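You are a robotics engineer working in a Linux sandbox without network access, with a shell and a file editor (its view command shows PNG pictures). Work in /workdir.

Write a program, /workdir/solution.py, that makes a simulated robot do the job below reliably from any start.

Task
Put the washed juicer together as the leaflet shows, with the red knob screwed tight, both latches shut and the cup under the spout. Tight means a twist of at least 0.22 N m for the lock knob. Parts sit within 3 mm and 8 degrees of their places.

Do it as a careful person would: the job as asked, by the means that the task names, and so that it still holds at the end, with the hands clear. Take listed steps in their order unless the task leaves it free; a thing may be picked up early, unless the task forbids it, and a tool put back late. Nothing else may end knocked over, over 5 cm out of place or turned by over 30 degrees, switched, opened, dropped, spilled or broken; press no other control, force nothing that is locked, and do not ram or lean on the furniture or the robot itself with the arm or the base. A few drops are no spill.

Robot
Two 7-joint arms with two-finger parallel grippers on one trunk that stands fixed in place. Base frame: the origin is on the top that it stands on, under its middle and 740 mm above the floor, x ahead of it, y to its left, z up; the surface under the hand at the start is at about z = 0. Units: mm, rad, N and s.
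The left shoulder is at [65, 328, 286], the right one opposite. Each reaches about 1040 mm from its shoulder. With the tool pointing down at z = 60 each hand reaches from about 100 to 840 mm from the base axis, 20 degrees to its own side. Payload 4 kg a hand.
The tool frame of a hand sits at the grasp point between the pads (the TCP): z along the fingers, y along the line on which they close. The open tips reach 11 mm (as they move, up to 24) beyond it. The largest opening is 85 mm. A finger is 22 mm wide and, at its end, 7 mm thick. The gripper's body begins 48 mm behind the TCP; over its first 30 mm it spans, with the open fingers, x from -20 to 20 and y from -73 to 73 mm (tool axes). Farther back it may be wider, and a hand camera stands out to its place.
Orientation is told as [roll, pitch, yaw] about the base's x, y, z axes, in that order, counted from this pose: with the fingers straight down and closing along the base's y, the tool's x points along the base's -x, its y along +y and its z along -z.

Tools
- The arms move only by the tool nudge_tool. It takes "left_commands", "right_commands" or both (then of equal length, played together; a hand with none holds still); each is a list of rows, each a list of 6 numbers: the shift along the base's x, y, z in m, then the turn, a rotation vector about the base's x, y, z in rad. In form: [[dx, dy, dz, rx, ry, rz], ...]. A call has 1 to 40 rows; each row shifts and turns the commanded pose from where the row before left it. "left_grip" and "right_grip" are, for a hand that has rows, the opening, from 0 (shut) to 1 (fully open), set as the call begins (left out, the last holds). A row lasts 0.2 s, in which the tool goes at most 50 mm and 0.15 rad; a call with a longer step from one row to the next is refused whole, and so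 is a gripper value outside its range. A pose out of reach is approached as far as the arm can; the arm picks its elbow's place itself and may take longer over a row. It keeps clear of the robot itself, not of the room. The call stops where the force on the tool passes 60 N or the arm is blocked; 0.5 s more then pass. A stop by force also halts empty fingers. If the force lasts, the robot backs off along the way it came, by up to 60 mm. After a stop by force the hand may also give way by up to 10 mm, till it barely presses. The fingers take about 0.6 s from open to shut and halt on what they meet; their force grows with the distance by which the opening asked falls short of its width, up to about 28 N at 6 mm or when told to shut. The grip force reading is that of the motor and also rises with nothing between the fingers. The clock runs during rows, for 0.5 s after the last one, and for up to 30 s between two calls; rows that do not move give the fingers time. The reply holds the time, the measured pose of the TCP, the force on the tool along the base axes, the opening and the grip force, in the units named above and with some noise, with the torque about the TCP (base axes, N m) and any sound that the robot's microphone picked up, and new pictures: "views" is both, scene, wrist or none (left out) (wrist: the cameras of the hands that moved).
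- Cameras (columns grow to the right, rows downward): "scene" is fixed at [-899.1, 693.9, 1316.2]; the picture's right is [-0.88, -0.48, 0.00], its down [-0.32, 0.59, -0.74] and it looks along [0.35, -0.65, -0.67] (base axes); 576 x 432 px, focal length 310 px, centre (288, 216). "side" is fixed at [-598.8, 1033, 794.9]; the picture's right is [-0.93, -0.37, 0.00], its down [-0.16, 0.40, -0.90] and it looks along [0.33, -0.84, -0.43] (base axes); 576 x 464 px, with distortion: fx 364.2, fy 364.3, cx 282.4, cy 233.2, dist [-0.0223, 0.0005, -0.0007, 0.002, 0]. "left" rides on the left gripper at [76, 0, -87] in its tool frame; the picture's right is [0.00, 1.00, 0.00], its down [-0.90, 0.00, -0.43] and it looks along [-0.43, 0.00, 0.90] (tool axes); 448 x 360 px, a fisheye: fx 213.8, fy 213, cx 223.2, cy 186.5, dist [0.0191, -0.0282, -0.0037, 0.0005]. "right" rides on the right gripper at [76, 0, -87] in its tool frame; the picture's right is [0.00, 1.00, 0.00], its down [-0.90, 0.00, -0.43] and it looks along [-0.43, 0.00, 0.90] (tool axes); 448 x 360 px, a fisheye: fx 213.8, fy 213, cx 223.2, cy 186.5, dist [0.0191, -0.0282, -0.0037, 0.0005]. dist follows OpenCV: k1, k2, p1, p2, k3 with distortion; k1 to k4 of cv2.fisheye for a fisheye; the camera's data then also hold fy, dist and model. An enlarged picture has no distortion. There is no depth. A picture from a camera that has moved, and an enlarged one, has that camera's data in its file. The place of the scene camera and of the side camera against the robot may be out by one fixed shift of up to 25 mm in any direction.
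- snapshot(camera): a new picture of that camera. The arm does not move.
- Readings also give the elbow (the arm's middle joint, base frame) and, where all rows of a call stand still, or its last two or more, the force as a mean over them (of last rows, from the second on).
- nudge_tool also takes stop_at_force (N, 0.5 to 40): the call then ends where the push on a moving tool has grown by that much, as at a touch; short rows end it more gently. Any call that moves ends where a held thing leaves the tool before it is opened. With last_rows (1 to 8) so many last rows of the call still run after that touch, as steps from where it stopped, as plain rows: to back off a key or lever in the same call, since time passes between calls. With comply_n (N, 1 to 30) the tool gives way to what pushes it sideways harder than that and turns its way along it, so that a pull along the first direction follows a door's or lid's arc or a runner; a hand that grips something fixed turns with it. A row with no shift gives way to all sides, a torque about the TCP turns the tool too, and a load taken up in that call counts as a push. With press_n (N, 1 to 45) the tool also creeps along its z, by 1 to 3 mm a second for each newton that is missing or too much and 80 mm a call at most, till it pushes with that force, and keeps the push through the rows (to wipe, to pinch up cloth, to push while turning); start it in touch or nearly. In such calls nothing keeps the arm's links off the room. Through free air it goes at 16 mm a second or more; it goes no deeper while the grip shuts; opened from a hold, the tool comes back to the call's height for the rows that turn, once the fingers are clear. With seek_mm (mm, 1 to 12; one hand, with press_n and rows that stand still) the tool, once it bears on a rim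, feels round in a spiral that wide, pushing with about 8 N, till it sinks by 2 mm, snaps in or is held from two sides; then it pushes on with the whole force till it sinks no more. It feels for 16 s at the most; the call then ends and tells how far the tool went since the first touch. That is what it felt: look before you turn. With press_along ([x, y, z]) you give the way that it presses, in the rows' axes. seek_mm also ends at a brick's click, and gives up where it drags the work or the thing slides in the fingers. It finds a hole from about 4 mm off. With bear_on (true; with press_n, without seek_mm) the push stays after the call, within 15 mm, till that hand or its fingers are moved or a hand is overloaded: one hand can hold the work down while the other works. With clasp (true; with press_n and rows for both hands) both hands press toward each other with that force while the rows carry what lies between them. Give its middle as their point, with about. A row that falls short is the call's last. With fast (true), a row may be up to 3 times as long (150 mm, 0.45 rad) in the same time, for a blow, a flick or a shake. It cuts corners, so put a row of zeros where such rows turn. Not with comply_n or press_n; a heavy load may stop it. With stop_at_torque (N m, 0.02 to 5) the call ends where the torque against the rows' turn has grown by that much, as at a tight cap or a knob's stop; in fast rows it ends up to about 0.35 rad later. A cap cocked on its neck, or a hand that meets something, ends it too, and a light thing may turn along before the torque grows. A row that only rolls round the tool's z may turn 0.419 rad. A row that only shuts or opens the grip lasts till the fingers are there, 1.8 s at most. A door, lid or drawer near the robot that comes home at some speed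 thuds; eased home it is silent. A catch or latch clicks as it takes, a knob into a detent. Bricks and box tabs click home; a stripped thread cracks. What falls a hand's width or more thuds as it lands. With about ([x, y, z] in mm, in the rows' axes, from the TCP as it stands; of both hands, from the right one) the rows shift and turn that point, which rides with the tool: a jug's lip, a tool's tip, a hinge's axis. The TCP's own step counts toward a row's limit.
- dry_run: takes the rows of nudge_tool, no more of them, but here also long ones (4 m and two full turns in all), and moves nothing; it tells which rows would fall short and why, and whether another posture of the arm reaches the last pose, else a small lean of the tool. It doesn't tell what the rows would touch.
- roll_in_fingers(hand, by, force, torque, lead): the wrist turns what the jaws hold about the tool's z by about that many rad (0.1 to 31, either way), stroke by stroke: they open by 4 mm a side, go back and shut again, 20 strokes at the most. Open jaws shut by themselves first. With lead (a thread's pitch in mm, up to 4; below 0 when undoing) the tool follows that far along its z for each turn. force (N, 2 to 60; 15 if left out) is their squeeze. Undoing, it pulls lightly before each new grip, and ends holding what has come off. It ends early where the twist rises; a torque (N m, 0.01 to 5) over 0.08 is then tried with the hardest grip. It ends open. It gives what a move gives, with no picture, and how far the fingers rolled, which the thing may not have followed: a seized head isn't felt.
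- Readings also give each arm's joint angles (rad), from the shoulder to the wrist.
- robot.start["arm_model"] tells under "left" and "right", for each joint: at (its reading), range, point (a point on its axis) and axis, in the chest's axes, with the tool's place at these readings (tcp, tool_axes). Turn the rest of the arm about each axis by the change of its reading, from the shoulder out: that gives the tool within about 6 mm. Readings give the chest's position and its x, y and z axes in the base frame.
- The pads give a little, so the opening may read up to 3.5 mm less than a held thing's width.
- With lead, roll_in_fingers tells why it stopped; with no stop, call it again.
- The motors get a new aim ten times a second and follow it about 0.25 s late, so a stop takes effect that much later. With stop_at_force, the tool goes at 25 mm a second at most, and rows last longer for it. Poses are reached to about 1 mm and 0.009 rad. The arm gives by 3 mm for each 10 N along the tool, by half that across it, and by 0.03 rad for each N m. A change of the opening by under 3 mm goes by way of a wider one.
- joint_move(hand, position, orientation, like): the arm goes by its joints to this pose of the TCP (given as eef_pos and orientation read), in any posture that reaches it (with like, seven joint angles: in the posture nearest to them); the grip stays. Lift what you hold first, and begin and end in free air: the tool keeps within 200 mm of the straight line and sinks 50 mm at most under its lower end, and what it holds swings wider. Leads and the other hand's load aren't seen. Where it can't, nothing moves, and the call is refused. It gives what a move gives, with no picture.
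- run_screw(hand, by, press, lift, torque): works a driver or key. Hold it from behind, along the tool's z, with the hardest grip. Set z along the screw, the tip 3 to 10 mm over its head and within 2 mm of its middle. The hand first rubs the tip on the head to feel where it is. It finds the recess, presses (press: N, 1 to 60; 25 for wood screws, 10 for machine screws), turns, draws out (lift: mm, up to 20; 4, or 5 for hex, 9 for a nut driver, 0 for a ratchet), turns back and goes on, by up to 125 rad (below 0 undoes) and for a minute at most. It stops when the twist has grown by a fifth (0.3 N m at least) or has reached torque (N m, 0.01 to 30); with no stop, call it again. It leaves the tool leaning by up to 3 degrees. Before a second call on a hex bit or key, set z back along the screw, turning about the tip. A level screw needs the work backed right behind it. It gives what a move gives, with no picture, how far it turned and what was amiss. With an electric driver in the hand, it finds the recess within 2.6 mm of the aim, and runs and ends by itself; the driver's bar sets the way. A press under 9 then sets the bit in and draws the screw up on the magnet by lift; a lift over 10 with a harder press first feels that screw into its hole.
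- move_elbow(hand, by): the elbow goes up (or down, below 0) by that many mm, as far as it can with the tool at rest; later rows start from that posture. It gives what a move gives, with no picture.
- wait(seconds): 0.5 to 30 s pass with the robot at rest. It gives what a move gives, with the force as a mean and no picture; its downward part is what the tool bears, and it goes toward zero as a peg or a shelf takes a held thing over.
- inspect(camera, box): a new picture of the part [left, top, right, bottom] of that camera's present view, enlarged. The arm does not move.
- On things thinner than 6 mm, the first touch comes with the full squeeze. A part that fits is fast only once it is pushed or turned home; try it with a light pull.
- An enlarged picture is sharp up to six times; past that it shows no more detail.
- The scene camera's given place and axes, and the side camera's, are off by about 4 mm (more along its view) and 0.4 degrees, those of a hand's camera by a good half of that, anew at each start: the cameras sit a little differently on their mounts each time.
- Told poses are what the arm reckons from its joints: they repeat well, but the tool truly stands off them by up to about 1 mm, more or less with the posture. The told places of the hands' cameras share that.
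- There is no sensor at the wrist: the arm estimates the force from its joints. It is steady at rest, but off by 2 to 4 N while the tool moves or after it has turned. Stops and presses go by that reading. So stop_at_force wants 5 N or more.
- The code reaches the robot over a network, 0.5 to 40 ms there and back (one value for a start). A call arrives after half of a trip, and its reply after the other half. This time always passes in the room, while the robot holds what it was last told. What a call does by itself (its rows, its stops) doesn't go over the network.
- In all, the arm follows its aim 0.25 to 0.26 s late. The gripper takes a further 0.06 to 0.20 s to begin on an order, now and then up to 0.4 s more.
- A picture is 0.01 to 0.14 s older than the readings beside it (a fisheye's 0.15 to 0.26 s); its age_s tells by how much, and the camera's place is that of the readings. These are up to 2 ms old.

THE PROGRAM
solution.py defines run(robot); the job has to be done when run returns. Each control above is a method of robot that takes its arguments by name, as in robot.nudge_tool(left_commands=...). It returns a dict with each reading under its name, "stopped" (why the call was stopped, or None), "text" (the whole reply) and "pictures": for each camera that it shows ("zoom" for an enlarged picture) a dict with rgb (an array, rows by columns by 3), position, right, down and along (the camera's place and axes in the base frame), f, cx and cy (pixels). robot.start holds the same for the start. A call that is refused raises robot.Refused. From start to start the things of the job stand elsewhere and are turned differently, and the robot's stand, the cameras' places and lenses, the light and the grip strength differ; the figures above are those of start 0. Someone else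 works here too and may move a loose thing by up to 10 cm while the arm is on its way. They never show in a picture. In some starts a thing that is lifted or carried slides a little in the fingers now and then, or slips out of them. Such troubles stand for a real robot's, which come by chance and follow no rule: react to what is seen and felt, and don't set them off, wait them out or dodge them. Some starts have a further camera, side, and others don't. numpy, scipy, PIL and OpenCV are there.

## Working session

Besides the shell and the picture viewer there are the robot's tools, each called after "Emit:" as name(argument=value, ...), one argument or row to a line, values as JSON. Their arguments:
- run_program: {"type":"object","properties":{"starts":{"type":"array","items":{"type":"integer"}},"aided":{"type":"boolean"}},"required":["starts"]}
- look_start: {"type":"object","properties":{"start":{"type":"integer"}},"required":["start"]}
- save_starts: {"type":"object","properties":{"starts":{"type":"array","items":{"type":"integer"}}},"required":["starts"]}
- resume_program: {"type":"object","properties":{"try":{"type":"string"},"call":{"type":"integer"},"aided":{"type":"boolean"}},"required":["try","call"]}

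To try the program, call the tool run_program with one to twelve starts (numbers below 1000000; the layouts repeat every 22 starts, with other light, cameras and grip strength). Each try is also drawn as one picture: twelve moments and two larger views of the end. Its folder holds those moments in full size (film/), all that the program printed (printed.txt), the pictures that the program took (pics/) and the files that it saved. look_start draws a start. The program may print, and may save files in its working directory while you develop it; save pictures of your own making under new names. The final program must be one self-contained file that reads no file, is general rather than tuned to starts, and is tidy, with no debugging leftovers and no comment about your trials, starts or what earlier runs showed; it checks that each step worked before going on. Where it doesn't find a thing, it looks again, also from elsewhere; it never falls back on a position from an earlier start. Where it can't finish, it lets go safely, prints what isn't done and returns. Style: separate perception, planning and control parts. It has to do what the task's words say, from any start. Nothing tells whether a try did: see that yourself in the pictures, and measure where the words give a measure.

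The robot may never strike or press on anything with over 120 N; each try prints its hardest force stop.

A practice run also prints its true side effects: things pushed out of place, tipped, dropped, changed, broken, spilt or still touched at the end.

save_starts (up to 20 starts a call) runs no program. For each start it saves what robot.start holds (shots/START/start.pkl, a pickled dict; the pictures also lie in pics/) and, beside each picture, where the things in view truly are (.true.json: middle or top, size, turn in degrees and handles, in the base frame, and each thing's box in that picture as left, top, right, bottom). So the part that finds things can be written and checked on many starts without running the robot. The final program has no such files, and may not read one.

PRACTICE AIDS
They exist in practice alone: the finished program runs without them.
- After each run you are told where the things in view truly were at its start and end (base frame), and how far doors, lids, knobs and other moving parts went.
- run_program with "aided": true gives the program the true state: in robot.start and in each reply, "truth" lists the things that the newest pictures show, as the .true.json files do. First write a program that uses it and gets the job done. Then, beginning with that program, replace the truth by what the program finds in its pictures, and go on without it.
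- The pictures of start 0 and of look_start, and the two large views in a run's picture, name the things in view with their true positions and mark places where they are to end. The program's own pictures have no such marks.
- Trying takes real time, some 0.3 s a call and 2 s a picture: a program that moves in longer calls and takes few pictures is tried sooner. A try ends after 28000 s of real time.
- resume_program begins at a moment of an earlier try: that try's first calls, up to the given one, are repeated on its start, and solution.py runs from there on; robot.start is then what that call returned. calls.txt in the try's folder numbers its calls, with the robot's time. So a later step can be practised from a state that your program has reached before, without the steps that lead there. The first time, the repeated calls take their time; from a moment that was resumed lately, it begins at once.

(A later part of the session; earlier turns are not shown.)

```bash
cd /workdir; cat src/d_vision.py src/e_search.py
```

```text
from c_models import *

# ======================================================================================
# Perception, part 1: pictures, and fitting a shape's edges to them
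# ======================================================================================

FAINT_EDGE = 0.07


def camera_pose(picture):
    axes = np.column_stack([picture["right"], picture["down"], picture["along"]])
    u, _, vt = np.linalg.svd(axes)
    return frame(picture["position"], u @ vt)


class View:
    """An enlarged picture, which has no distortion, with the place of its camera."""

    def __init__(self, picture, mount=None, blockers=None):
        self.rgb = np.asarray(picture["rgb"])
        self.f, self.centre = float(picture["f"]), np.array([picture["cx"], picture["cy"]], float)
        self.told = camera_pose(picture)
        self.mount = np.eye(4) if mount is None else mount
        self.blockers = np.zeros((0, 3, 3)) if blockers is None else blockers
        self.size = np.array(self.rgb.shape[1::-1])

    @property
    @functools.lru_cache(maxsize=6)
    def tone(self):
        return cv2.GaussianBlur(np.sqrt(self.rgb.astype(np.float32) + 8), (0, 0), 0.7)

    @property
    def pose(self):
        return self.told @ self.mount

    @property
    def eye(self):
        return self.pose[:3, 3]

    def local(self, points):
        return apply(inverse(self.pose), points)

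    def pixels(self, local):
        return self.f * local[..., :2] / np.maximum(local[..., 2:], 1e-3) + self.centre

    def project(self, points):
        return self.pixels(self.local(points))

    def inside(self, pixels, margin=3):
        return ((pixels > margin) & (pixels < self.size - 1 - margin)).all(-1)

    def scale(self, point):
        """Millimetres to a pixel at that point."""
        return max(self.local(point)[2], 20.0) / self.f

    def hidden(self, points, triangles, slack=0.8):
        """Which points lie behind any of the triangles or behind the hand."""
        faces = self.local(np.concatenate([triangles, self.blockers]))
        faces = faces[(faces[..., 2] > 1).all(1)]
        local = self.local(points)
        out = np.zeros(len(points), bool)
        if not len(faces) or not len(points):
            return out
        corner, spot = self.pixels(faces), self.pixels(local)
        side = np.roll(corner, -1, 1) - corner
        area = side[:, 0, 0] * side[:, 1, 1] - side[:, 0, 1] * side[:, 1, 0]
        low, high = corner.min(1), corner.max(1)
        keep = (area < -1e-6) & (low < spot.max(0)).all(1) & (high > spot.min(0)).all(1)
        corner, side, area, low, high, faces = (a[keep] for a in (corner, side, area, low, high, faces))
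        x, y = spot[:, :1], spot[:, 1:]
        p, t = np.nonzero((x >= low[:, 0]) & (x <= high[:, 0]) & (y >= low[:, 1]) & (y <= high[:, 1]))
        offset = spot[p, None] - corner[t]
        share = (side[t, :, 0] * offset[..., 1] - side[t, :, 1] * offset[..., 0]) / area[t, None]
        depth = 1 / np.maximum((share / faces[t][:, [2, 0, 1], 2]).sum(1), 1e-9)
        out[p[(share >= 0).all(1) & (depth < local[p, 2] - slack)]] = True
        return out

    def covered(self, triangles):
        """1 for each pixel that any of the triangles covers, else 0."""
        faces = self.local(triangles)
        corners = self.pixels(faces[(faces[..., 2] > 5).all(1)])
        corners = corners[(corners.max(1) > 0).all(1) & (corners.min(1) < self.size).all(1)]
        mask = np.zeros(self.size[::-1], np.uint8)
        for corner in np.round(corners).astype(np.int32):
            cv2.fillConvexPoly(mask, corner, 1)
        return mask

    def tint(self, triangles):
        """How much redder than green, and how much greener than blue, the triangles look; None if unseen."""
        depth = cv2.distanceTransform(self.covered(triangles), cv2.DIST_L2, 3) * (1 - self.covered(self.blockers))
        if not depth.any():
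            return None
        colour = np.median(self.rgb[depth > min(2, 0.6 * depth.max())], axis=0)
        return -np.diff(colour) / (colour.sum() + 10)

    @functools.lru_cache(maxsize=14)
    def field(self, blur):
        """Edge direction as a doubled angle, with a length of 1 on a clear edge and 0 on a plain face."""
        if blur:
            return cv2.GaussianBlur(self.field(0), (0, 0), blur) * math.sqrt(1 + blur * blur / 2.5)
        gx, gy = (cv2.Sobel(self.tone, cv2.CV_32F, *order, scale=1 / 8) for order in ((1, 0), (0, 1)))
        xx, yy, xy = (gx * gx).mean(2), (gy * gy).mean(2), (gx * gy).mean(2)
        return np.dstack([xx - yy, 2 * xy]) / (xx + yy + FAINT_EDGE ** 2)[..., None]


def lookup(image, pixels):
    """The image at fractional pixels, zero outside it."""
    flat = np.ascontiguousarray(pixels.reshape(-1, 2), np.float32)
    flat = np.concatenate([flat, np.zeros((-len(flat) % 1024 or 1024, 2), np.float32)]).reshape(-1, 1024, 2)
    values = cv2.remap(image, flat, None, cv2.INTER_LINEAR)
    return values.reshape(-1, *image.shape[2:])[:pixels.size // 2].reshape(pixels.shape[:-1] + image.shape[2:])


class Trace:
    """Points on those edges of a shape that one view should show, in the shape's own frame."""

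    def __init__(self, view, shape, pose, others=None, step=4.0, most=700):
        self.view = view
        index = shape.outline(apply(inverse(pose), view.eye))
        local = view.local(apply(pose, shape.edges[index]))
        ahead = (local[..., 2] > 5).all(1)
        index, ends = index[ahead], view.pixels(local[ahead])
        length = np.linalg.norm(ends[:, 1] - ends[:, 0], axis=1)
        total = np.r_[0, np.cumsum(length)]
        at = np.arange(0.5, total[-1], step)
        which = np.searchsorted(total, at) - 1
        edge, share = index[which], (at - total[which]) / length[which]
        along = shape.edges[edge, 1] - shape.edges[edge, 0]
        points = shape.edges[edge, 0] + share[:, None] * along
        keep = np.flatnonzero(view.inside(view.project(apply(pose, points))))
        keep = keep[::len(keep) // (2 * most) + 1]
        self.framed = len(keep)
        solid = shape.solid(pose)
        keep = keep[~view.hidden(apply(pose, points[keep]), solid if others is None else np.concatenate([solid, others]))]
        self.edge, self.share = edge[keep], share[keep]
        self.points, self.along = points[keep], unit(along[keep])

    def __len__(self):
        return len(self.points)

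    def drawn(self, poses):
        """Camera coordinates, pixels and edge normals of the points, for one pose or many."""
        relative = inverse(self.view.pose) @ poses
        turned = np.swapaxes(relative[..., :3, :3], -1, -2)
        local, along = self.points @ turned + relative[..., None, :3, 3], self.along @ turned
        tangent = unit(along[..., :2] * local[..., 2:] - local[..., :2] * along[..., 2:])
        return local, self.view.pixels(local), tangent[..., ::-1] * (1, -1)

    def response(self, poses, blur=0):
        """How well the picture bears out each point: 1 on an edge that runs its way."""
        _, pixels, normal = self.drawn(poses)
        field = lookup(self.view.field(blur), pixels)
        x, y = normal[..., 0], normal[..., 1]
        return field[..., 0] * (x * x - y * y) + field[..., 1] * 2 * x * y

    def measure(self, pose, reach):
        """For each point: how far off the picture's edge lies along its normal, and how plain it is."""
        local, pixels, normal = self.drawn(pose)
        count = int(math.ceil(reach)) + 2
        steps = np.arange(-count, count + 1)
        sideways = np.array([-1.5, 0, 1.5])[:, None, None] * (normal[:, ::-1] * (1, -1))[:, None, None]
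        line = pixels[:, None, None] + steps[:, None] * normal[:, None, None] + sideways
        profile = lookup(self.view.tone, np.clip(line, 0, self.view.size - 1)).mean(1)
        slope = np.sqrt(((profile[:, 2:] - profile[:, :-2]) ** 2).mean(2)) / 2
        before, here, after = slope[:, :-2], slope[:, 1:-1], slope[:, 2:]
        where = steps[2:-2] + 0.5 * (before - after) / np.minimum(before - 2 * here + after, -1e-6)
        plain = here ** 2 / (here ** 2 + 0.06 ** 2)
        merit = ((here >= before) & (here > after)) * plain * here ** 0.3 * np.exp(-1.2 * np.minimum((where / reach) ** 2, 9))
        best = (np.arange(len(self)), merit.argmax(1))
        found = merit[best] > 1e-3
        return local, normal, np.where(found, where[best], 0), plain[best] * found

    def support(self, pose, within=1.3):
        """For each point, 0 to 1: whether an edge of its direction lies right there."""
        _, _, offset, plain = self.measure(pose, 2.0)
        return (np.abs(offset) < within) * np.clip(self.response(pose) * 2, 0, 1) * (plain > 0.15)


def twist(vector):
    return frame(vector[:3], rot(vector[3:]))


def fit(views, shape, pose, loose, others=None, reaches=(5, 3, 2, 1.5), about=None, mount_loose=None, step=4.0):
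    """Moves `pose` till the shape's edges lie on those of the views.

    `loose` tells how far the pose may be out, as three shifts and three turns in the frame `about`.
    With `mount_loose` the camera's seat on the hand, which the views share, is corrected as well.
    """
    about = pose if about is None else about
    held = inverse(about) @ pose
    spread = np.maximum(np.r_[loose, np.zeros(6) if mount_loose is None else mount_loose], 1e-6)
    state, mount = np.zeros(12), views[0].mount.copy()
    for reach in reaches:
        traces = [t for t in (Trace(v, shape, pose, others, step) for v in views) if len(t)]
        if not traces:
            break
        for _ in range(2):
            rows, offsets, weights = [], [], []
            base = about @ twist(state[:6])
            for trace in traces:
                local, normal, offset, plain = trace.measure(pose, reach)
                depth = local[:, 2:]
                pull = trace.view.f / depth * np.hstack([normal, -(normal * local[:, :2] / depth).sum(1, keepdims=True)])
                own = pull @ (inverse(trace.view.pose) @ base)[:3, :3]
                rows.append(np.hstack([own, np.cross(apply(held, trace.points), own), -pull, -np.cross(local, pull)]))
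                offsets.append(offset)
                weights.append(plain)
            rows, offsets, weights = np.vstack(rows) * spread, np.concatenate(offsets), np.concatenate(weights)
            change = np.zeros(12)
            for width in (reach, reach * 0.6, reach * 0.4):
                weight = weights / (1 + ((offsets - rows @ change) / width) ** 2) ** 2 * 0.5
                change = np.linalg.solve((rows.T * weight) @ rows + np.eye(12), (rows.T * weight) @ offsets - state / spread)
            state += change * spread
            pose = about @ twist(state[:6]) @ held
            if mount_loose is not None:
                views[0].mount[:] = mount @ twist(state[6:])
    return pose


def agreement(views, shape, pose, others=None):
    """The share of the shape's visible edges that the views bear out, and how many points tell so."""
    traces = [t for t in (Trace(v, shape, pose, others) for v in views) if len(t)]
    votes = np.concatenate([t.support(pose) for t in traces] + [np.zeros(0)])
    return (float(votes.mean()) if len(votes) else 0.0), len(votes)
from d_vision import *

# ======================================================================================
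# Perception, part 2: finding a shape near where it is expected
# ======================================================================================


def grid(counts):
    return np.stack(np.meshgrid(*(np.arange(-n, n + 1) for n in counts), indexing="ij"), -1).astype(float)


def likely_poses(views, shape, pose, span, swing, others, about, keep=3):
    """The poses that suit the views best, within `span` mm and `swing` rad in the x-y plane of `about`."""
    traces = [t for t in (Trace(v, shape, pose, others, 5.0, 90) for v in views) if len(t)]
    if not traces:
        return []
    held = inverse(about) @ pose
    lever = max(np.linalg.norm(apply(held, t.points)[:, :2], axis=1).mean() for t in traces)
    pixel = min(t.view.scale(apply(pose, t.points.mean(0))) for t in traces)

    def poses(moves):
        out = np.tile(np.eye(4), (len(moves), 1, 1))
        out[:, :3, :3], out[:, :2, 3] = axis_turns(2, moves[:, 2] / lever), moves[:, :2]
        return about @ out @ held

    def merit(moves, step):
        chunks = np.array_split(moves, len(moves) // 400 + 1)
        return np.concatenate([sum(t.response(poses(chunk), round(0.45 * step / pixel, 1)).sum(-1) for t in traces)
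                               for chunk in chunks])

    step = max(span / 7, swing * lever / 10, 3 * pixel)
    moves = grid([math.ceil(span / step)] * 2 + [math.ceil(swing * lever / step)]) * step
    merits = merit(moves.reshape(-1, 3), step).reshape(moves.shape[:-1])
    peaks = merits == ndimage.maximum_filter(merits, 3)
    best = moves[peaks][np.argsort(-merits[peaks])[:keep]]
    while step > 3 * pixel:
        step /= 2
        around = grid((2, 2, 2 if swing else 0)).reshape(-1, 3) * step
        best = [move + around[merit(move + around, step).argmax()] for move in best]
    return list(poses(np.array(best)))


Finding = collections.namedtuple("Finding", "pose score points")
CERTAIN, SURE, LIKELY, DOUBTFUL = 0.85, 0.7, 0.52, 0.4
ON_TABLE = (5, 5, 0.7, 0.004, 0.004, 0.1)
IN_FINGERS = (2.5, 2.5, 0.6, 0.02, 0.03, 0.08)
TWISTED = (2.0, 1.0, 1.5, 0.03, 0.04, 0.06)


def locate(views, shape, pose, span, swing, loose, others=None, about=None, enough=SURE):
    """The best fit of the shape around `pose`; see `likely_poses` and `fit`."""
    about = pose if about is None else about
    best = Finding(pose, 0.0, 0)
    for start in likely_poses(views, shape, pose, span, swing, others, about):
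        if best.score < enough and (not best.points or gap(start, best.pose)[0] > 1.0):
            found = fit(views, shape, start, loose, others, about=start @ inverse(pose) @ about)
            best = max(best, Finding(found, *agreement(views, shape, found, others)), key=lambda finding: finding.score)
    return best


# ======================================================================================
# Perception, part 3: finding things anywhere on the table
# ======================================================================================

CELL = 2.5
LEVEL = 8.0


def level_edges(view, known):
    """The view's edges as they would run on a level plane, times their weight, and that weight."""
    field = view.field(0)
    angle = np.arctan2(field[..., 1], field[..., 0]) / 2
    u, v = ((np.indices(view.size[::-1])[::-1] - view.centre[:, None, None]) / view.f).astype(np.float32)
    axes = view.pose[:3, :3].astype(np.float32)
    across = np.dstack([np.cos(angle), np.sin(angle), -u * np.cos(angle) - v * np.sin(angle)]) @ axes[:2].T
    doubled = 2 * np.arctan2(across[..., 1], across[..., 0])
    steepness = -(axes[2, 0] * u + axes[2, 1] * v + axes[2, 2]) / np.sqrt(1 + u * u + v * v)
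    weight = np.clip(steepness - 0.3, 0, 1) ** 2 * (1 - cv2.dilate(view.covered(np.concatenate([known, view.blockers])), None, iterations=3))
    blur = CELL * view.f / view.eye[2]
    strength = np.hypot(field[..., 0], field[..., 1]) * weight * math.sqrt(1 + blur * blur / 2.5)
    return cv2.GaussianBlur(np.dstack([strength * np.cos(doubled), strength * np.sin(doubled), weight]), (0, 0), blur)


@functools.lru_cache(maxsize=20)
def top_edges(shape):
    """Points on the edges that show from above, and the way that each runs."""
    corners = shape.triangles.reshape(-1, 3)
    reach = np.abs(corners[:, :2]).max() * 1.4
    above = View(dict(rgb=np.zeros((200, 200, 3), np.uint8), f=100 * 1500 / reach, cx=100, cy=100,
                      position=(0, 0, 1500), right=(1, 0, 0), down=(0, -1, 0), along=(0, 0, -1)))
    trace = Trace(above, shape, np.eye(4), step=0.5, most=5000)
    keep = np.flatnonzero(np.abs(trace.along[:, 2]) < 0.85)
    keep = keep[np.linspace(0, len(keep) - 1, 110).astype(int)]
    return trace.points[keep], np.arctan2(trace.along[keep, 1], trace.along[keep, 0])


class Overview:
    """The edges of many views, laid on level planes over a patch of the table, with known things left out."""

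    def __init__(self, views, low, high, known):
        self.views, self.low = views, np.array(low, float)
        self.count = np.ceil((np.array(high) - low) / CELL).astype(int)
        self.layers = [(view, level_edges(view, known)) for view in views]
        self._levels = {}

    def level(self, number):
        """The two halves of the edge field on one level, each indexed by x and y."""
        if number not in self._levels:
            plane = np.array([[0, CELL, self.low[0]], [CELL, 0, self.low[1]], [0, 0, number * LEVEL], [0, 0, 1]])
            total = np.zeros((*self.count, 3), np.float32)
            for view, layer in self.layers:
                lens = np.array([[view.f, 0, view.centre[0]], [0, view.f, view.centre[1]], [0, 0, 1]])
                total += cv2.warpPerspective(layer, lens @ inverse(view.pose)[:3] @ plane, tuple(self.count[::-1]),
                                             flags=cv2.INTER_LINEAR | cv2.WARP_INVERSE_MAP)
            self._levels[number] = np.moveaxis(total[..., :2] / (total[..., 2:] + 0.05), -1, 0).astype(np.float16, order="C")
        return self._levels[number].astype(np.float32)

    def candidates(self, shape, period, most, yaws=None):
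        """The upright poses at which the shape's edges are borne out best."""
        points, headings = top_edges(shape)
        lever = np.linalg.norm(points[:, :2], axis=1).mean()
        stride = 2 if lever > 55 else 1
        if yaws is None:
            yaws = np.linspace(0, period, math.ceil(period * lever / (1.6 * CELL * stride)) or 1, endpoint=False)
        pad = int(np.linalg.norm(points[:, :2], axis=1).max() / CELL / stride) + 2
        numbers = np.round(points[:, 2] / LEVEL).astype(int)
        numbers = np.where(numbers > 18, numbers // 4 * 4 + 1, numbers)
        fields = {n: [np.pad(cv2.blur(plane, (stride * 2 - 1,) * 2)[::stride, ::stride], pad) for plane in self.level(n)]
                  for n in set(numbers)}
        rows, columns = -(-self.count // stride)
        best, best_yaw = np.full((rows, columns), -np.inf, np.float32), np.zeros((rows, columns), np.float32)
        for yaw in yaws:
            total = np.zeros_like(best)
            cells = np.round(apply(turn(z=yaw), points)[:, :2] / CELL / stride).astype(int) + pad
            for (i, j), number, heading in zip(cells, numbers, 2 * (headings + yaw)):
                for plane, share in zip(fields[number], (-math.cos(heading), -math.sin(heading))):
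                    cv2.scaleAdd(plane[i:i + rows, j:j + columns], share, total, total)
            best_yaw[total > best] = yaw
            best = np.maximum(best, total)
        peaks = np.argwhere(best == ndimage.maximum_filter(best, int(lever / CELL / stride) + 3))
        peaks = peaks[np.argsort(-best[tuple(peaks.T)])[:most]]
        return [upright(*(self.low + peak * CELL * stride), 0, best_yaw[tuple(peak)]) for peak in peaks]

    def clutter(self, known):
        """Points on low things that no known footprint accounts for."""
        busy = (cv2.blur((np.hypot(*self.level(1)) > 0.75).astype(np.float32), (5, 5)) > 0.35).astype(np.uint8)
        explained = np.zeros_like(busy)
        for outline in known:
            cv2.fillConvexPoly(explained, ((outline - self.low) / CELL).astype(np.int32)[..., ::-1].copy(), 1)
        busy[cv2.dilate(explained, None, iterations=9) > 0] = 0
        spots = self.low + 2 * CELL * np.argwhere(busy[::2, ::2])
        return np.concatenate([ring(spots, z) for z in (4, 14, 24)])


def unlikeness(seen, tint):
    """0 to 1: how far a colour is from the tint, which may show paler or deeper."""
    if seen is None:
        return 0.0
    off = np.linalg.norm(seen - np.outer(np.linspace(0.7, 2.7, 21), tint), axis=1).min()
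    return 1 - math.exp(-(off / 0.11) ** 2)


def locate_resting(view, part, pose, span, others):
    """The best fit of a part that may have slid and turned on the table; a wrong colour lowers its score."""
    turns = bool(part.period) or math.sin(tilt_of(pose)) > 0.3
    swing = min(span * 1.3 / part.radius, 0.3) if turns else 0
    found = locate([view], part.shape, pose, span, swing, np.multiply(ON_TABLE, (1, 1, 1, 1, 1, turns)), others, shift(*pose[:3, 3]))
    unlike = max([unlikeness(view.tint(shape.solid(found.pose)), tint) for shape, tint in part.colours] + [0])
    return found._replace(score=found.score * (1 - 0.5 * unlike))


def recognise(views, part, start, others):
    """Fits the part around `start` in each view by itself, as cameras may disagree, and pools what they tell."""
    middle = apply(start, part.middle)
    findings = [locate_resting(view, part, start, 9, others) for view in views
                if view.inside(view.project(middle), -0.3 * part.radius / view.scale(middle))]
    weights, points = [f.score ** 3 * f.points for f in findings], sum(f.points for f in findings)
    if not sum(weights):
        return Finding(start, 0.0, points)
    x, y, change, score = np.average([(*f.pose[:2, 3], yaw_of(f.pose @ inverse(start)), f.score) for f in findings], 0, weights)
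    return Finding(frame((x, y, start[2, 3]), rot(UP * change) @ start[:3, :3]), score * points / (points + 6), points)


def footprint(shape, pose):
    return cv2.convexHull(apply(pose, shape.triangles.reshape(-1, 3))[:, :2].astype(np.float32))


def search(overview, part, things, plausible, yaws=None):
    """The likeliest place of the part among the things already known, or None; `plausible` rates places from 0 to 1."""
    solids = np.concatenate([shape.solid(pose) for shape, pose in things])
    taken = [footprint(shape, pose) for shape, pose in things if shape not in (LATCH, MOTOR.shape, MAST)]
    best, tries = Finding(None, LIKELY - 0.03, 0), 6 if part.radius > 70 else 16
    for start in overview.candidates(part.shape, part.period, 60, yaws):
        middle = apply(start, part.middle)
        vacant = all(cv2.pointPolygonTest(outline, middle[:2].tolist(), True) < -10 for outline in taken)
        if tries and vacant and best.score < min(SURE, plausible(start)):
            near = np.linalg.norm(solids[:, 0, :2] - middle[:2], axis=1) < part.radius + 330
            found = recognise(overview.views, part, start, solids[near])
            found = found._replace(score=found.score * plausible(start))
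            best = found if found.score > best.score + 0.03 else best
            tries -= 1
    return None if best.pose is None else best


def locate_held(view, part, pose, tool):
    """The best fit of a part in the fingers, where it may have slid, swung or twisted."""
    pads = tool @ turn(x=math.pi / 2)
    unmoved = fit([view], part.shape, pose, IN_FINGERS, reaches=(12, 8, 5, 3, 2, 1.5), about=pads)
    best = Finding(unmoved, *agreement([view], part.shape, unmoved))
    for span, swing, about, loose in ((5, 0.1, pads, IN_FINGERS), (3, 0.14, tool, TWISTED), (16, 0.55, pads, IN_FINGERS)):
        if best.score < CERTAIN:
            start = best.pose if best.score > DOUBTFUL and about is tool else pose
            again = locate([view], part.shape, start, span, swing, loose, about=about, enough=CERTAIN)
            best = again if again.score > best.score + 0.03 else best
    return best


def locate_seated(views, part, seat, others):
    """The best fit of a part at its seat, or short of it on the way in."""
    loose = (*part.play, 0.03, 0.03, 0.04 if part.period else 0)
    way_out = np.eye(3)[part.play.argmax()] * (-1 if part is DRAWER else 1)
    best = Finding(seat, 0.0, 0)
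    for short in (0, 4, 8, 13, 19):
        if best.score < CERTAIN:
            pose = fit(views, part.shape, seat @ shift(*short * way_out), loose, others, (7, 4, 2.5, 1.5))
            found = Finding(pose, *agreement(views, part.shape, pose, others))
            best = found if found.score > best.score + 0.04 else best
    return best
```

```bash
cd /workdir; sed -n 1,330p src/f_planning.py
```

```text
from e_search import *

# ======================================================================================
# Planning, part 1: what the arms reach and what they keep clear of
# ======================================================================================

SWIVELS = np.radians([0, 20, -20, 40, -40, 60, -60])
LEAST_MARGIN = np.array([0.1, 0.1, 0.1, 0.08, 0.1, 0.06, 0.2])
LEAST_BEND = 0.3
MAST_BALLS = np.array([(0, 0, z, 20) for z in range(120, 800, 30)] + [(30, 0, 900, 95)], float)


class Arm:
    """One arm, taken as a ball shoulder, an elbow and a ball wrist."""

    def __init__(self, start, hand):
        model = start["arm_model"][hand]
        chest = frame(start["chest position"], np.array(start["chest axes"]).T)
        self.limits = np.array(model["range"])
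        carried, self.joints = chest, []
        for reading, point, axis in zip(model["at"], model["point"], model["axis"]):
            self.joints.append((apply(carried, point), unit(carried[:3, :3] @ axis)))
            carried = carried @ frame(point, rot(-reading * unit(axis))) @ shift(*-np.array(point))
        self.stretched = carried @ frame(model["tcp"], np.array(model["tool_axes"]).T)
        self.signs = np.sign([axis[1] + axis[2] for _, axis in self.joints])
        heights = [point[2] for point, _ in self.joints[1::2]] + [self.stretched[2, 3]]
        self.shoulder = np.array([*self.joints[0][0][:2], heights[0]])
        self.upper, self.fore, self.hand = np.diff(heights)

    def forward(self, postures):
        """The tool's pose and the elbow for each row of joint angles."""
        carried = [np.eye(4)]
        for angles, (point, axis) in zip(postures.T, self.joints):
            hinge = np.tile(np.eye(4), (len(angles), 1, 1))
            hinge[:, :3, :3] = rot(np.outer(angles, axis))
            carried.append(carried[-1] @ shift(*point) @ hinge @ shift(*-point))
        return carried[-1] @ self.stretched, (carried[3] @ shift(*self.joints[3][0]))[:, :3, 3]

    def bearing(self, point):
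        return math.atan2(point[1] - self.shoulder[1], point[0] - self.shoulder[0])

    def postures(self, tools):
        """Joint angles and elbows for each tool pose and each swivel of the elbow."""
        wrist = tools[:, :3, 3] - self.hand * tools[:, :3, 2] - self.shoulder
        span = np.linalg.norm(wrist, axis=1)
        line = unit(wrist)
        side = unit(np.cross(UP, line))
        lift = np.arccos(np.clip((self.upper ** 2 + span ** 2 - self.fore ** 2) / (2 * self.upper * span), -1, 1))
        outward = np.cos(SWIVELS)[:, None] * np.cross(line, side)[:, None] + np.sin(SWIVELS)[:, None] * side[:, None]
        upper = (np.cos(lift)[:, None] * line)[:, None] + np.sin(lift)[:, None, None] * outward
        fore = unit(wrist[:, None] - self.upper * upper)
        heading = np.arctan2(line[:, 1], line[:, 0])[:, None]
        q1 = heading + wrap(np.arctan2(upper[..., 1], upper[..., 0]) - heading, math.pi)
        q2 = np.arctan2(upper[..., 0] * np.cos(q1) + upper[..., 1] * np.sin(q1), upper[..., 2])
        axes = axis_turns(2, q1) @ axis_turns(1, q2)
        fore = np.einsum("nkji,nkj->nki", axes, fore)
        q3, q4 = np.arctan2(fore[..., 1], fore[..., 0]), np.arccos(np.clip(fore[..., 2], -1, 1))
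        axes = axes @ axis_turns(2, q3) @ axis_turns(1, q4)
        rest = np.swapaxes(axes, -1, -2) @ (tools[:, :3, :3] @ self.stretched[:3, :3].T)[:, None]
        q5, q7 = np.arctan2(rest[..., 1, 2], rest[..., 0, 2]), np.arctan2(rest[..., 2, 1], -rest[..., 2, 0])
        q6 = np.arccos(np.clip(rest[..., 2, 2], -1, 1))
        return np.stack([wrap(q1), q2, q3, q4, q5, q6, q7], -1) * self.signs, self.shoulder + self.upper * upper

    def balls(self, tools, elbows):
        """The upper arm, forearm and hand as rows of x, y, z and radius; six, five and seven of them."""
        wrist = tools[..., :3, 3] - self.hand * tools[..., :3, 2]
        camera = tools[..., :3, :3] @ (62, 0, -135) + tools[..., :3, 3]
        tcp = tools[..., :3, 3]
        rows = [(self.shoulder + s * (elbows - self.shoulder), 58) for s in np.linspace(0.15, 1, 6)]
        rows += [(elbows + s * (wrist - elbows), 52) for s in np.linspace(0.2, 1, 5)]
        rows += [(wrist + s * (tcp - wrist), r) for s, r in ((0.17, 48), (0.34, 46), (0.5, 46), (0.66, 50), (0.8, 60), (0.97, 30))]
        rows += [(camera, 48)]
        return np.stack([np.concatenate([np.broadcast_to(p, elbows.shape), np.full(elbows.shape[:-1] + (1,), r)], -1)
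                         for p, r in rows], -2)

    def room(self, tools, elbows, obstacles):
        """The arm's gap to the obstacles, or that of its hand to its upper arm."""
        balls = self.balls(tools, elbows).astype(np.float32)
        return np.minimum(ball_gap(balls[..., :14, :], obstacles.astype(np.float32)), ball_gap(balls[..., 11:, :], balls[..., :4, :]))

    def options(self, tools, obstacles):
        """For each tool pose and each swivel: how awkward the posture is (infinite if out of reach), and that posture."""
        angles, elbows = self.postures(tools)
        margin = np.minimum(angles - self.limits[:, 0], self.limits[:, 1] - angles) - LEAST_MARGIN
        margin[..., 3] = np.minimum(margin[..., 3], angles[..., 3] - LEAST_BEND)
        room = self.room(tools[:, None], elbows, obstacles)
        cost = 1.5 * np.exp(-np.maximum(margin, 0) / 0.15).sum(-1) + 3 * np.exp(-np.maximum(room, 0) / 20) + 1.5 * SWIVELS ** 2
        cost[(margin < 0).any(-1) | (room < 5)] = np.inf
        return cost, angles


def ball_gap(these, those):
    """The narrowest gap between two sets of balls."""
    a, b = these[..., :, None, :], those[..., None, :, :]
    apart = np.sqrt(sum((a[..., k] - b[..., k]) ** 2 for k in range(3)))
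    return (apart - a[..., 3] - b[..., 3]).min((-1, -2))


FAR_ENOUGH = 25.0


def hand_clearance(tools, opening, cloud, enough=FAR_ENOUGH):
    """For each tool pose, the distance from the hand to the nearest point of the cloud, up to `enough`."""
    poses, sizes = (array.astype(np.float32) for array in hand_boxes(round(opening)))
    corners = hand_corners(tools, opening)
    cloud = cloud[cloud[:, 2] > corners[..., 2].min() - enough]
    cloud = cloud[((cloud > corners.min((0, 1)) - enough) & (cloud < corners.max((0, 1)) + enough)).all(1)]
    out = np.full(len(tools), float(enough))
    for k, tool in enumerate(tools):
        x, y, z = inverse(tool)[:3].astype(np.float32) @ np.vstack([cloud.T, np.ones(len(cloud), np.float32)])
        x_, y = np.abs(x), np.abs(y)
        near = (y < 76 + enough) & (z < 25 + enough) & ((x_ < 20 + enough) | ((z < enough - 70) & (x_ < 102 + enough)))
        local = np.column_stack([x[near], y[near], z[near]])
        beyond = np.abs((local - poses[:, None, :3, 3]) @ poses[:, :3, :3]) - sizes[:, None]
        outside = np.maximum(np.maximum(beyond[..., 0], beyond[..., 1]), beyond[..., 2])
        near = outside < enough
        distance = np.linalg.norm(np.maximum(beyond[near], 0), axis=-1) + np.minimum(outside[near], 0)
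        out[k] = distance.min(initial=enough)
    return out


@functools.lru_cache(maxsize=None)
def box_corners(opening):
    half = np.array([apply(pose, CUBE_CORNERS * size) for pose, size in zip(*hand_boxes(opening))])
    return np.concatenate([half, half * (1, -1, 1)], 1).reshape(-1, 3)


def hand_corners(tools, opening):
    """The corners of the hand's boxes at each tool pose; the first 32 are those of the fingers."""
    tools = np.asarray(tools)
    return box_corners(round(opening)) @ np.swapaxes(tools[:, :3, :3], 1, 2) + tools[:, None, :3, 3]


def glide(poses, step=12.0):
    """The poses with more in between, no farther apart than `step` mm or its worth in turning."""
    out = [poses[0]]
    for a, b in zip(poses, poses[1:]):
        distance, angle = gap(a, b)
        count = max(1, math.ceil(max(distance, 320 * angle) / step))
        out += [between(a, b, (k + 1) / count) for k in range(count)]
    return np.array(out)


class Scene:
    """Where things are believed to be."""

    def __init__(self, arms):
        self.arms = arms
        self.things = {"mast": (MAST, np.eye(4))}
        self.things.update({f"{hand} foot": (ARM_FOOT, shift(*arm.shoulder[:2])) for hand, arm in arms.items()})
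        self.clutter = np.zeros((0, 3))
        self.table, self.wall = None, math.inf
        self.idle, self.busy = {}, None
        self.assembly = [MOTOR.name]

    def put(self, part, pose):
        self.things[part.name] = (part.shape, pose)

    def take(self, part):
        self.things.pop(part.name, None)

    def pose(self, part):
        return self.things[part.name][1] if part.name in self.things else None

    def put_latch(self, side, angle):
        name = f"latch {side}"
        self.things[name] = (LATCH, self.pose(MOTOR) @ latch_pose(side, angle))
        self.assembly += [name] * (name not in self.assembly)

    def assembly_shape(self):
        """The juicer as built so far, in the motor unit's frame."""
        back = inverse(self.pose(MOTOR))
        return functools.reduce(Shape.__add__, (shape.moved(back @ pose) for shape, pose in map(self.things.get, self.assembly)))

    def move(self, part, pose):
        """Corrects a part's pose; the motor unit takes along what is built on it."""
        change = pose @ inverse(self.pose(part))
        for name in self.assembly if part is MOTOR else [part.name]:
            shape, old = self.things[name]
            self.things[name] = (shape, frame((change @ old)[:3, 3], rot(rotvec((change @ old)[:3, :3]))))

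    def solids(self, about, without):
        """The triangles of the things around a spot, but for those named."""
        return np.concatenate([shape.solid(pose) for name, (shape, pose) in self.things.items()
                               if name not in without and np.linalg.norm(pose[:2, 3] - about[:2]) < 330] + [np.zeros((0, 3, 3))])

    def seats(self, part):
        """The poses in which the part is home."""
        seat = self.pose(part.mate) @ part.seat
        return [upright(*seat[:3, 3], yaw_of(seat) + angle) for angle in part.turns()]

    def nearest_seat(self, part, pose):
        """The way of being home that is nearest to the pose."""
        seat = min(self.seats(part), key=lambda option: gap(option, pose)[1])
        return seat if part.period else upright(*seat[:3, 3], yaw_of(pose))

    def loose(self):
        """The parts that are not built in yet."""
        return [part for part in PARTS if part.name not in self.assembly]

    def footprints(self):
        return [footprint(*thing) for thing in self.things.values()]

    def mark_out_table(self):
        """Takes what things stand on for the table, and the back of the farthest for the wall."""
        self.table = cv2.convexHull(np.concatenate(self.footprints()))
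        self.wall = float(self.table[..., 0].max()) + 4

    def is_table(self, spot, margin):
        return cv2.pointPolygonTest(self.table, [*map(float, spot)], True) > margin

    def cloud(self, about, reach, without=None, spacing=3.0):
        """Points on everything within `reach` of the spot `about` on the table."""
        clouds = [self.clutter]
        for name, (shape, pose) in self.things.items():
            if name != without and np.linalg.norm(pose[:2, 3] - about[:2]) < reach + 250:
                clouds.append(apply(pose, shape.skin(spacing if shape not in (LEAFLET.shape, MAST, ARM_FOOT) else 8.0)))
        cloud = np.concatenate(clouds)
        return cloud[np.linalg.norm(cloud[:, :2] - about[:2], axis=1) < reach].astype(np.float32)

    def obstacles(self, hand):
        """The mast and the other arm, as balls."""
        return np.concatenate([MAST_BALLS, self.idle[HANDS[1 - HANDS.index(hand)]]])

    def reach(self, hand, tools):
        """For each tool pose: how awkward the best posture is (infinite if there is none), and that posture."""
        tools = np.asarray(tools).reshape(-1, 4, 4)
        _, first, index = np.unique(np.round(tools.reshape(-1, 16), 2) + 0.0, axis=0, return_index=True, return_inverse=True)
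        cost, angles = map(np.concatenate, zip(*(self.arms[hand].options(tools[first[k:k + 200]], self.obstacles(hand))
                                                 for k in range(0, len(first), 200))))
        best = (index.ravel(), cost.argmin(1)[index.ravel()])
        return cost[best], angles[best]

    def posture_before(self, hand, tools):
        """The posture at the first tool pose that best serves the others too, or None."""
        cost, angles = self.arms[hand].options(np.array(tools), self.obstacles(hand))
        total = cost[0] + np.minimum(cost[1:], 30).sum(0)
        return angles[0, total.argmin()] if np.isfinite(total.min()) else None

    def room(self, tools, opening):
        """For each tool pose, how far the hand behind its fingers keeps from the table and the wall."""
        corners = hand_corners(tools, opening)[:, 32:]
        return np.minimum(corners[..., 2].min(1) - 3, self.wall - corners[..., 0].max(1))

    def clearance(self, tools, opening, cloud, enough=FAR_ENOUGH):
        return np.minimum(hand_clearance(tools, opening, cloud, enough), self.room(tools, opening))

    def rest_pose(self, hand):
        arm = self.arms[hand]
        bearing = math.copysign(1.25, arm.shoulder[1])
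        return frame((*(arm.shoulder + polar(380, bearing))[:2], 380), rot((0, 0, bearing + math.pi / 2)) @ TOOL_DOWN)

    def rest_balls(self, hand):
        tool = self.rest_pose(hand)
        return self.arms[hand].balls(tool, self.arms[hand].postures(tool[None])[1][0, 0])


class Transit:
    """A move through free air from the tool pose `start` to `goal`. `load` is a cloud in the tool's frame."""

    def __init__(self, scene, hand, start, goal, opening, load=None):
        self.scene, self.hand, self.arm = scene, hand, scene.arms[hand]
        self.ends, self.opening, self.load = np.array([start, goal]), opening, load
        self.cloud = scene.cloud(self.ends[:, :3, 3].mean(0), gap(start, goal)[0] / 2 + 450, spacing=8.0)
        self.tree = cKDTree(self.cloud)
        self.at_ends = self.clearance(self.ends)

    def clearance(self, tools):
        free = self.scene.clearance(tools, self.opening, self.cloud)
        if self.load is not None:
            points = np.array([apply(tool, self.load) for tool in tools])
            near = self.tree.query(points, distance_upper_bound=FAR_ENOUGH)[0].min(1)
            free = np.minimum(free, np.minimum(near, points[..., 2].min(1)))
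        return free

    def is_free(self, tools):
        """Whether the hand keeps well clear of everything, or near the ends as clear as it is there."""
        from_ends = np.linalg.norm(tools[:, None, :3, 3] - self.ends[:, :3, 3], axis=-1)
        needed = np.minimum((self.at_ends + 0.15 * from_ends).min(1), 22) - 2
        return all((self.clearance(tools[k::5]) > needed[k::5]).all() for k in range(min(5, len(tools))))

    def way(self, posture, last_posture):
        """The shortest free way as tool poses and the postures for them, or None."""
        for tools in sorted(ways(self.arm, *self.ends, last_posture[6] - posture[6]), key=way_length):
            cost, postures = self.scene.reach(self.hand, tools[1:])
            cost[-1], postures[-1] = 0, last_posture
            usable = np.flatnonzero(np.isfinite(cost))
            if (len(usable) == len(cost) - usable[0] and usable[0] <= 3
                    and np.abs(np.diff(postures[usable, 6])).max(initial=0) < 2 and self.is_free(glide(tools, 22))):
                return list(zip(tools[1:][usable], postures[usable]))
        return None

    def runs_straight(self, start, end):
        """Whether the joints may run evenly between two pairs of tool pose and posture."""
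        shares = np.linspace(0, 1, 5 + int(np.abs(end[1] - start[1]).max() / 0.06))[:, None]
        tools, elbows = self.arm.forward(start[1] + shares * (end[1] - start[1]))
        places, chord = tools[:, :3, 3], start[0][:3, 3] + shares * (end[0][:3, 3] - start[0][:3, 3])
        places += (1 - shares) * (chord[0] - places[0]) + shares * (chord[-1] - places[-1])
        room = self.arm.room(tools, elbows, self.scene.obstacles(self.hand))
        return (np.linalg.norm(places - chord, axis=1).max() < 130 and places[:, 2].min() > chord[:, 2].min() - 25
                and room.min() > min(room[0], room[-1], 25) - 4 and self.is_free(tools))


def way_length(way):
    steps = np.diff(way[:, :3, 3], axis=0)
    return np.linalg.norm(steps, axis=1).sum() + 0.3 * np.abs(steps[:, 2]).sum()


def ways(arm, start, goal, roll):
    """Ways that swing round the arm's foot, low or high and tight or wide, while the last joint turns by `roll`."""
    ends = (start, goal)
    bearings = np.array([arm.bearing(end[:3, 3]) for end in ends])
    radii = [np.linalg.norm(end[:2, 3] - arm.shoulder[:2]) for end in ends]
    yaws = np.array([yaw_of(end[:3, :3] @ TOOL_DOWN) for end in ends])
    leans = [rotvec(rot((0, 0, -yaw)) @ end[:3, :3] @ TOOL_DOWN) for yaw, end in zip(yaws, ends)]
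    expected = bearings[1] - bearings[0] - arm.signs[6] * roll
    yaws[1] = yaws[0] + expected + wrap(yaws[1] - yaws[0] - expected)
    s = np.linspace(0, 1, 21)
    direct = [(None, 1.0)]
    raised = list(itertools.product((0, 50, 100, 170, 250), (0.2, 0.6)))
    for (rise, ramp), bulge, upright_ in itertools.product(direct + raised, (0, 90, -90, 180, -180), (0, 1)):
        if rise is None:
            u, z = s, np.interp(s, (0, 1), (start[2, 3], goal[2, 3]))
        else:
            top = max(start[2, 3], goal[2, 3]) + rise
            u = np.clip((s - 0.1) / 0.8, 0, 1) if ramp < 0.5 else s
            z = np.interp(s, (0, ramp, max(ramp, 0.8), 1), (start[2, 3], top, top, goal[2, 3]))
        arch = np.sin(math.pi * u)
        places = polar(np.interp(u, (0, 1), radii) + bulge * arch ** 0.7, np.interp(u, (0, 1), bearings), z)
        lean = (leans[0] + np.outer(u, leans[1] - leans[0])) * (1 - upright_ * arch ** 0.7)[:, None]
```

```bash
cd /workdir; sed -n 330,575p src/f_planning.py
```

```text
        lean = (leans[0] + np.outer(u, leans[1] - leans[0])) * (1 - upright_ * arch ** 0.7)[:, None]
        way = np.tile(np.eye(4), (len(s), 1, 1))
        way[:, :3, 3] = places + (*arm.shoulder[:2], 0)
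        way[:, :3, :3] = rot(np.outer(np.interp(u, (0, 1), yaws), UP)) @ rot(lean) @ TOOL_DOWN
        yield way


# ======================================================================================
# Planning, part 2: grasps
# ======================================================================================

PICK_LIFT = 95.0
CHANGE_OF_HANDS = 0.7
Pick = collections.namedtuple("Pick", "hand grasp opening lift")
Place = collections.namedtuple("Place", "target lead opening")


def tightness(clearance):
    return max(4 * math.exp(-clearance / 2.5) - 0.17, 0) if clearance > 0.7 else math.inf


def best_opening(scene, tools, grasp, spares, around):
    """The cost and the opening with which the fingers best pass along `tools`."""
    best = (math.inf, FULL_OPENING)
    for spare in sorted({min(spare, grasp.spare) for spare in spares}, reverse=True):
        free = scene.clearance(tools[:1], grasp.width + spare, around, 11)[0] - 1
        if free > 0.7:
            free = min(free, scene.clearance(tools[1:], grasp.width + spare, around, 11).min() - 1)
        best = min(best, (tightness(min(free, spare / 2)), grasp.width + spare))
        if free > spare / 2 - 3 or free < 2 - spare / 2:
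            break
    return best


def letting_go(scene, grasp, target, lead, around):
    """The cost of bringing the hand in along `lead` and straight up again, and the opening to let go with."""
    tool = target @ grasp.tool
    out = np.array([shift(z=z) @ tool for z in (0, 9, 20, 36, 60, 90)])
    cost, opening = best_opening(scene, out, grasp, (16, 9, 5), around)
    if np.isfinite(cost) and len(lead) > 1:
        way_in = glide([shift(*offset) @ tool for offset in lead] + [tool], 18)
        cost += tightness(scene.clearance(way_in, grasp.width, around, 11).min() - 1)
    return cost, opening


class Handling:
    """Chooses how a part is taken from where it stands and brought to one of some targets."""

    def __init__(self, scene, part, pose):
        self.scene, self.part, self.pose = scene, part, pose
        self.grasps = part.grasps
        self.in_part = np.array([grasp.tool for grasp in self.grasps])
        self.around = scene.cloud(pose[:3, 3], 330, without=part.name)
        self.tree = cKDTree(scene.cloud(pose[:3, 3], 280, without=part.name, spacing=8.0))
        self._picks = {}
        tools = pose @ self.in_part
        self.lifts = np.stack([np.broadcast_to(UP, tools[:, :3, 2].shape), -tools[:, :3, 2]], 1) * PICK_LIFT
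        self.pick_cost, self.pick_roll = {}, {}
        for hand in HANDS:
            low, angles = scene.reach(hand, tools)
            above = np.repeat(tools[:, None], 2, 1)
            above[..., :3, 3] += self.lifts
            high = scene.reach(hand, above)[0].reshape(-1, 2)
            self.pick_cost[hand] = (low[:, None] + high) / 2 + [[g.cost, g.cost + 0.05] for g in self.grasps]
            self.pick_cost[hand] += CHANGE_OF_HANDS * (hand != scene.busy)
            self.pick_roll[hand] = angles[:, 6]

    def pick(self, index, way):
        """The cost and the opening for one grasp, lifted straight up (way 0) or along the fingers."""
        if (index, way) not in self._picks:
            offsets = np.array([shift(*share * self.lifts[index, way]) for share in (0, 0.1, 0.22, 0.4, 0.65, 1)])
            tools = offsets @ self.pose @ self.in_part[index]
            cost, opening = best_opening(self.scene, tools, self.grasps[index], (24, 16, 9, 5), self.around)
            if np.isfinite(cost):
                cost += self.scraping(offsets @ self.pose, self.tree)
            self._picks[index, way] = (cost, opening)
        return self._picks[index, way]

    def scraping(self, poses, tree):
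        """The cost of the part's own way, which starts at rest."""
        points = np.array([apply(pose, self.part.shape.skin(8.0)) for pose in glide(poses)])
        free = tree.query(points, distance_upper_bound=FAR_ENOUGH)[0].min(1)
        return 0.0 if free.min() > min(free[0] - 1, 8) else tightness(free.min() - 4)

    def best(self, targets, leads, barred=(), fitting=False):
        """The cheapest (cost, Pick, Place), or None.

        `leads` are (cost, shifts): the part passes those shifts from its target, in order, on its way in.
        """
        targets = np.asarray(targets)
        tools = targets[None] @ self.in_part[:, None]
        around = self.scene.cloud(targets[0, :3, 3], 380, without=self.part.name)
        entries = []
        for hand, (number, (lead_cost, lead)) in itertools.product(HANDS, enumerate(leads)):
            low, angles = self.scene.reach(hand, tools)
            high = self.scene.reach(hand, shift(*lead[0]) @ tools)[0]
            roll = np.abs(angles[:, 6].reshape(tools.shape[:2]) - self.pick_roll[hand][:, None])
            cost = (((low + high) / 2).reshape(tools.shape[:2]) + 0.04 * roll + lead_cost)[..., None] + self.pick_cost[hand][:, None]
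            cost[[fitting and not grasp.fits for grasp in self.grasps]] = np.inf
            entries += [(cost[at], hand, number, *at) for at in zip(*np.nonzero(np.isfinite(cost)))]
        best, places = None, {}
        for cost, hand, number, index, which, way in sorted(entries):
            if best is not None and cost >= best[0]:
                break
            if (hand, index) in barred:
                continue
            lead, key = leads[number][1], (number, (np.round(tools[index, which], 1) + 0.0).tobytes())
            if key not in places:
                places[key] = letting_go(self.scene, self.grasps[index], targets[which], lead, around)
            cost += places[key][0]
            if np.isfinite(cost) and (best is None or cost < best[0]):
                pick_cost, opening = self.pick(index, way)
                if np.isfinite(pick_cost) and (best is None or cost + pick_cost < best[0]):
                    best = (cost + pick_cost, Pick(hand, index, opening, self.lifts[index, way]),
                            Place(targets[which], lead, places[key][1]))
        return best

    def relay(self, finish, barred=()):
        """A move to a free spot on the table from which `finish(handling)` finds a good way home, or None."""
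        best = None
        for spot in free_spots(self.scene, self.part, self.pose[:3, 3])[:5]:
            stands = [upright(*spot, 0, a) @ shift(*-self.part.middle[:2]) for a in ALL_ROUND[::2]]
            for _ in range(3):
                first = self.best(stands, [(0.0, [UP * 70])], barred)
                if first is None:
                    break
                second = finish(Handling(self.scene, self.part, first[2].target))
                if second is not None and (best is None or first[0] + second[0] < best[0]):
                    best = (first[0] + second[0], *first[1:])
                if not self.part.period or (second is not None and second[0] < 2.5):
                    break
                stands = [stand for stand in stands if gap(stand, first[2].target)[1] > 0.6]
            if best is not None and best[0] < 5:
                break
        return best


def free_spots(scene, part, origin):
    """Spots on the table where a part that comes from `origin` could stand, the roomiest and handiest first."""
    motor = scene.pose(MOTOR)[:2, 3]
    grid = np.stack(np.meshgrid(np.arange(120, scene.wall - 120, 15), np.arange(-900, 900, 15)), -1).reshape(-1, 2)
    cloud = scene.cloud(motor, 2000, without=part.name, spacing=8.0)
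    size = np.linalg.norm(part.shape.skin(8.0)[:, :2] - part.middle[:2], axis=1).max()
    room = cKDTree(cloud[:, :2]).query(grid)[0] - size
    handy = []
    for arm in scene.arms.values():
        distance = np.linalg.norm(grid - arm.shoulder[:2], axis=1)
        handy.append(np.maximum(np.maximum(330 - distance, distance - 580), 0) / 40)
    nearest = np.argmin([np.linalg.norm(motor - arm.shoulder[:2]) for arm in scene.arms.values()])
    cost = (4 * np.exp(-room / 22) + handy[nearest] + 0.15 * np.minimum(handy[1 - nearest], 6)
            + np.linalg.norm(grid - (motor + origin[:2]) / 2, axis=1) / 400)
    spots = []
    for k in np.argsort(cost):
        if room[k] > 15 and scene.is_table(grid[k], 0.7 * size) and all(np.linalg.norm(grid[k] - spot) > 110 for spot in spots):
            spots.append(grid[k])
            if len(spots) == 6:
                break
    return spots


RELAY_COST = 2.5


def plan_step(scene, part, barred=()):
    """The next move of a part as (Pick, Place, whether that takes it home), or None."""
    motor = scene.pose(MOTOR)
    seats = scene.seats(part)
    leads = [(0.0, [UP * part.hover])]
    if part is DRAWER:
        leads = [((70 - run) / 40, [(0, -run, part.hover), (0, -run, 2.5)]) for run in (70, 45, 25, 8)]
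    if part is TIP:
        leads = [(0.0, [(31, 0, part.hover), (31, 0, 0)])]
    leads = [(cost, np.array(shifts, float) @ motor[:3, :3].T) for cost, shifts in leads]
    if part is DRAWER:
        others = Scene(scene.arms)
        others.things = {name: thing for name, thing in scene.things.items() if name not in (MOTOR.name, part.name)}
        tree = cKDTree(others.cloud(motor[:3, 3], 450, spacing=8.0))
        leads = [(cost, lead) for cost, lead in leads[:-1]
                 if tree.query([apply(pose, part.shape.skin(8.0)) for pose in glide([shift(*s) @ seats[0] for s in lead] + seats)]
                               )[0].min() > 9] + leads[-1:]

    def finish(handling, barred=()):
        return handling.best(seats, leads, barred, fitting=True)

    handling = Handling(scene, part, scene.pose(part))
    direct = finish(handling, barred)
    if direct is None or direct[0] > RELAY_COST + 2:
        relay = handling.relay(finish, barred)
        if relay is not None and (direct is None or relay[0] + RELAY_COST < direct[0]):
            return relay[1], relay[2], False
    return None if direct is None else (direct[1], direct[2], True)


def plan_set_down(scene, hand, tool, part, held, width):
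    """Where a hand at `tool` can stand the part that it holds on the table, as a Place, or None."""
    grasp = Grasp(inverse(held), width, 9, 0.0)
    for spot in free_spots(scene, part, tool[:3, 3]):
        stands = np.array([upright(*spot, 0, a) @ shift(*-part.middle[:2]) for a in ALL_ROUND])
        cost = scene.reach(hand, stands @ grasp.tool)[0] + scene.reach(hand, shift(z=70) @ stands @ grasp.tool)[0]
        around = scene.cloud(spot, 330, without=part.name)
        for k in np.argsort(cost)[:min(8, np.isfinite(cost).sum())]:
            tight, opening = letting_go(scene, grasp, stands[k], [UP * 70], around)
            if np.isfinite(tight):
                return Place(stands[k], [UP * 70], opening)
    return None


def plan_latch(scene, side):
    """The hand and the poses of its shut fingers, in the motor unit's frame, that push a latch home; or None."""
    motor, options = scene.pose(MOTOR), []
    outward, lengthwise = side * motor[:3, 0], motor[:3, 1]
    heads = np.array([apply(motor @ latch_pose(side, angle), LATCH_HEAD) for angle in np.linspace(LATCH_OPEN, -0.02, 8)])
    heads = np.vstack([heads[0] + 9 * outward, heads])
    around = scene.cloud(heads[0], 330, without=f"latch {side}")
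    for flip, lean, sway in itertools.product((1, -1), np.radians([0, 12, -12, 25]), np.radians([0, 15, -15, 30, -30])):
        axes = rot(sway * outward) @ rot(lean * side * lengthwise) @ tool_frame((0, 0, 0), -UP, flip * lengthwise)[:3, :3]
        offset = axes @ (math.copysign(PAD_HALF_WIDTH, axes[:, 0] @ outward), 0, 13 - finger_reach(0))
        tools = np.array([frame(head + offset, axes) for head in heads])
        way = np.concatenate([[shift(z=60) @ tools[0]], tools[::3], [shift(z=60) @ tools[-1]]])
        fixed = tightness(scene.clearance(way, 0, around).min() - 2) + (lean / 0.4) ** 2 + (sway / 0.4) ** 2
        options += [(fixed + scene.reach(hand, way)[0].mean() + CHANGE_OF_HANDS * (hand != scene.busy), hand, tools)
                    for hand in HANDS]
    cost, hand, tools = min(options, key=lambda option: option[0])
    return (hand, inverse(motor) @ tools) if np.isfinite(cost) else None


# ======================================================================================
# Planning, part 3: where to look from
# ======================================================================================


def station(x, y, yaw=math.pi / 2):
    """A tool pose high over the table whose camera looks down on the spot; it leans to see far to the side."""
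    lean = np.clip(abs(y) - 760, 0, 160) / 600 * math.copysign(1, y)
    return frame((x, y, 400), rot((lean, 0, 0)) @ rot(UP * yaw) @ TOOL_DOWN)


def survey_rounds(near=None):
    """Lists of stations, each to be used if those before left something unfound."""
    rounds = [[station(310, y) for y in (700, 460, 220, -20, -260, -500, -740, -900)],
              [station(250, y, 1.1) for y in (-880, -620, -380, -140, 140, 340, 580, 860)],
              [station(430, y, 2.0) for y in (700, 440, 180, -80, -340, -600)]]
    if near is not None:
        x, y = np.clip(near[0], 290, 380), np.clip(near[1], -780, 700)
        rounds.insert(0, [station(x, y + aside) for aside in (160, -90)])
    return rounds
```

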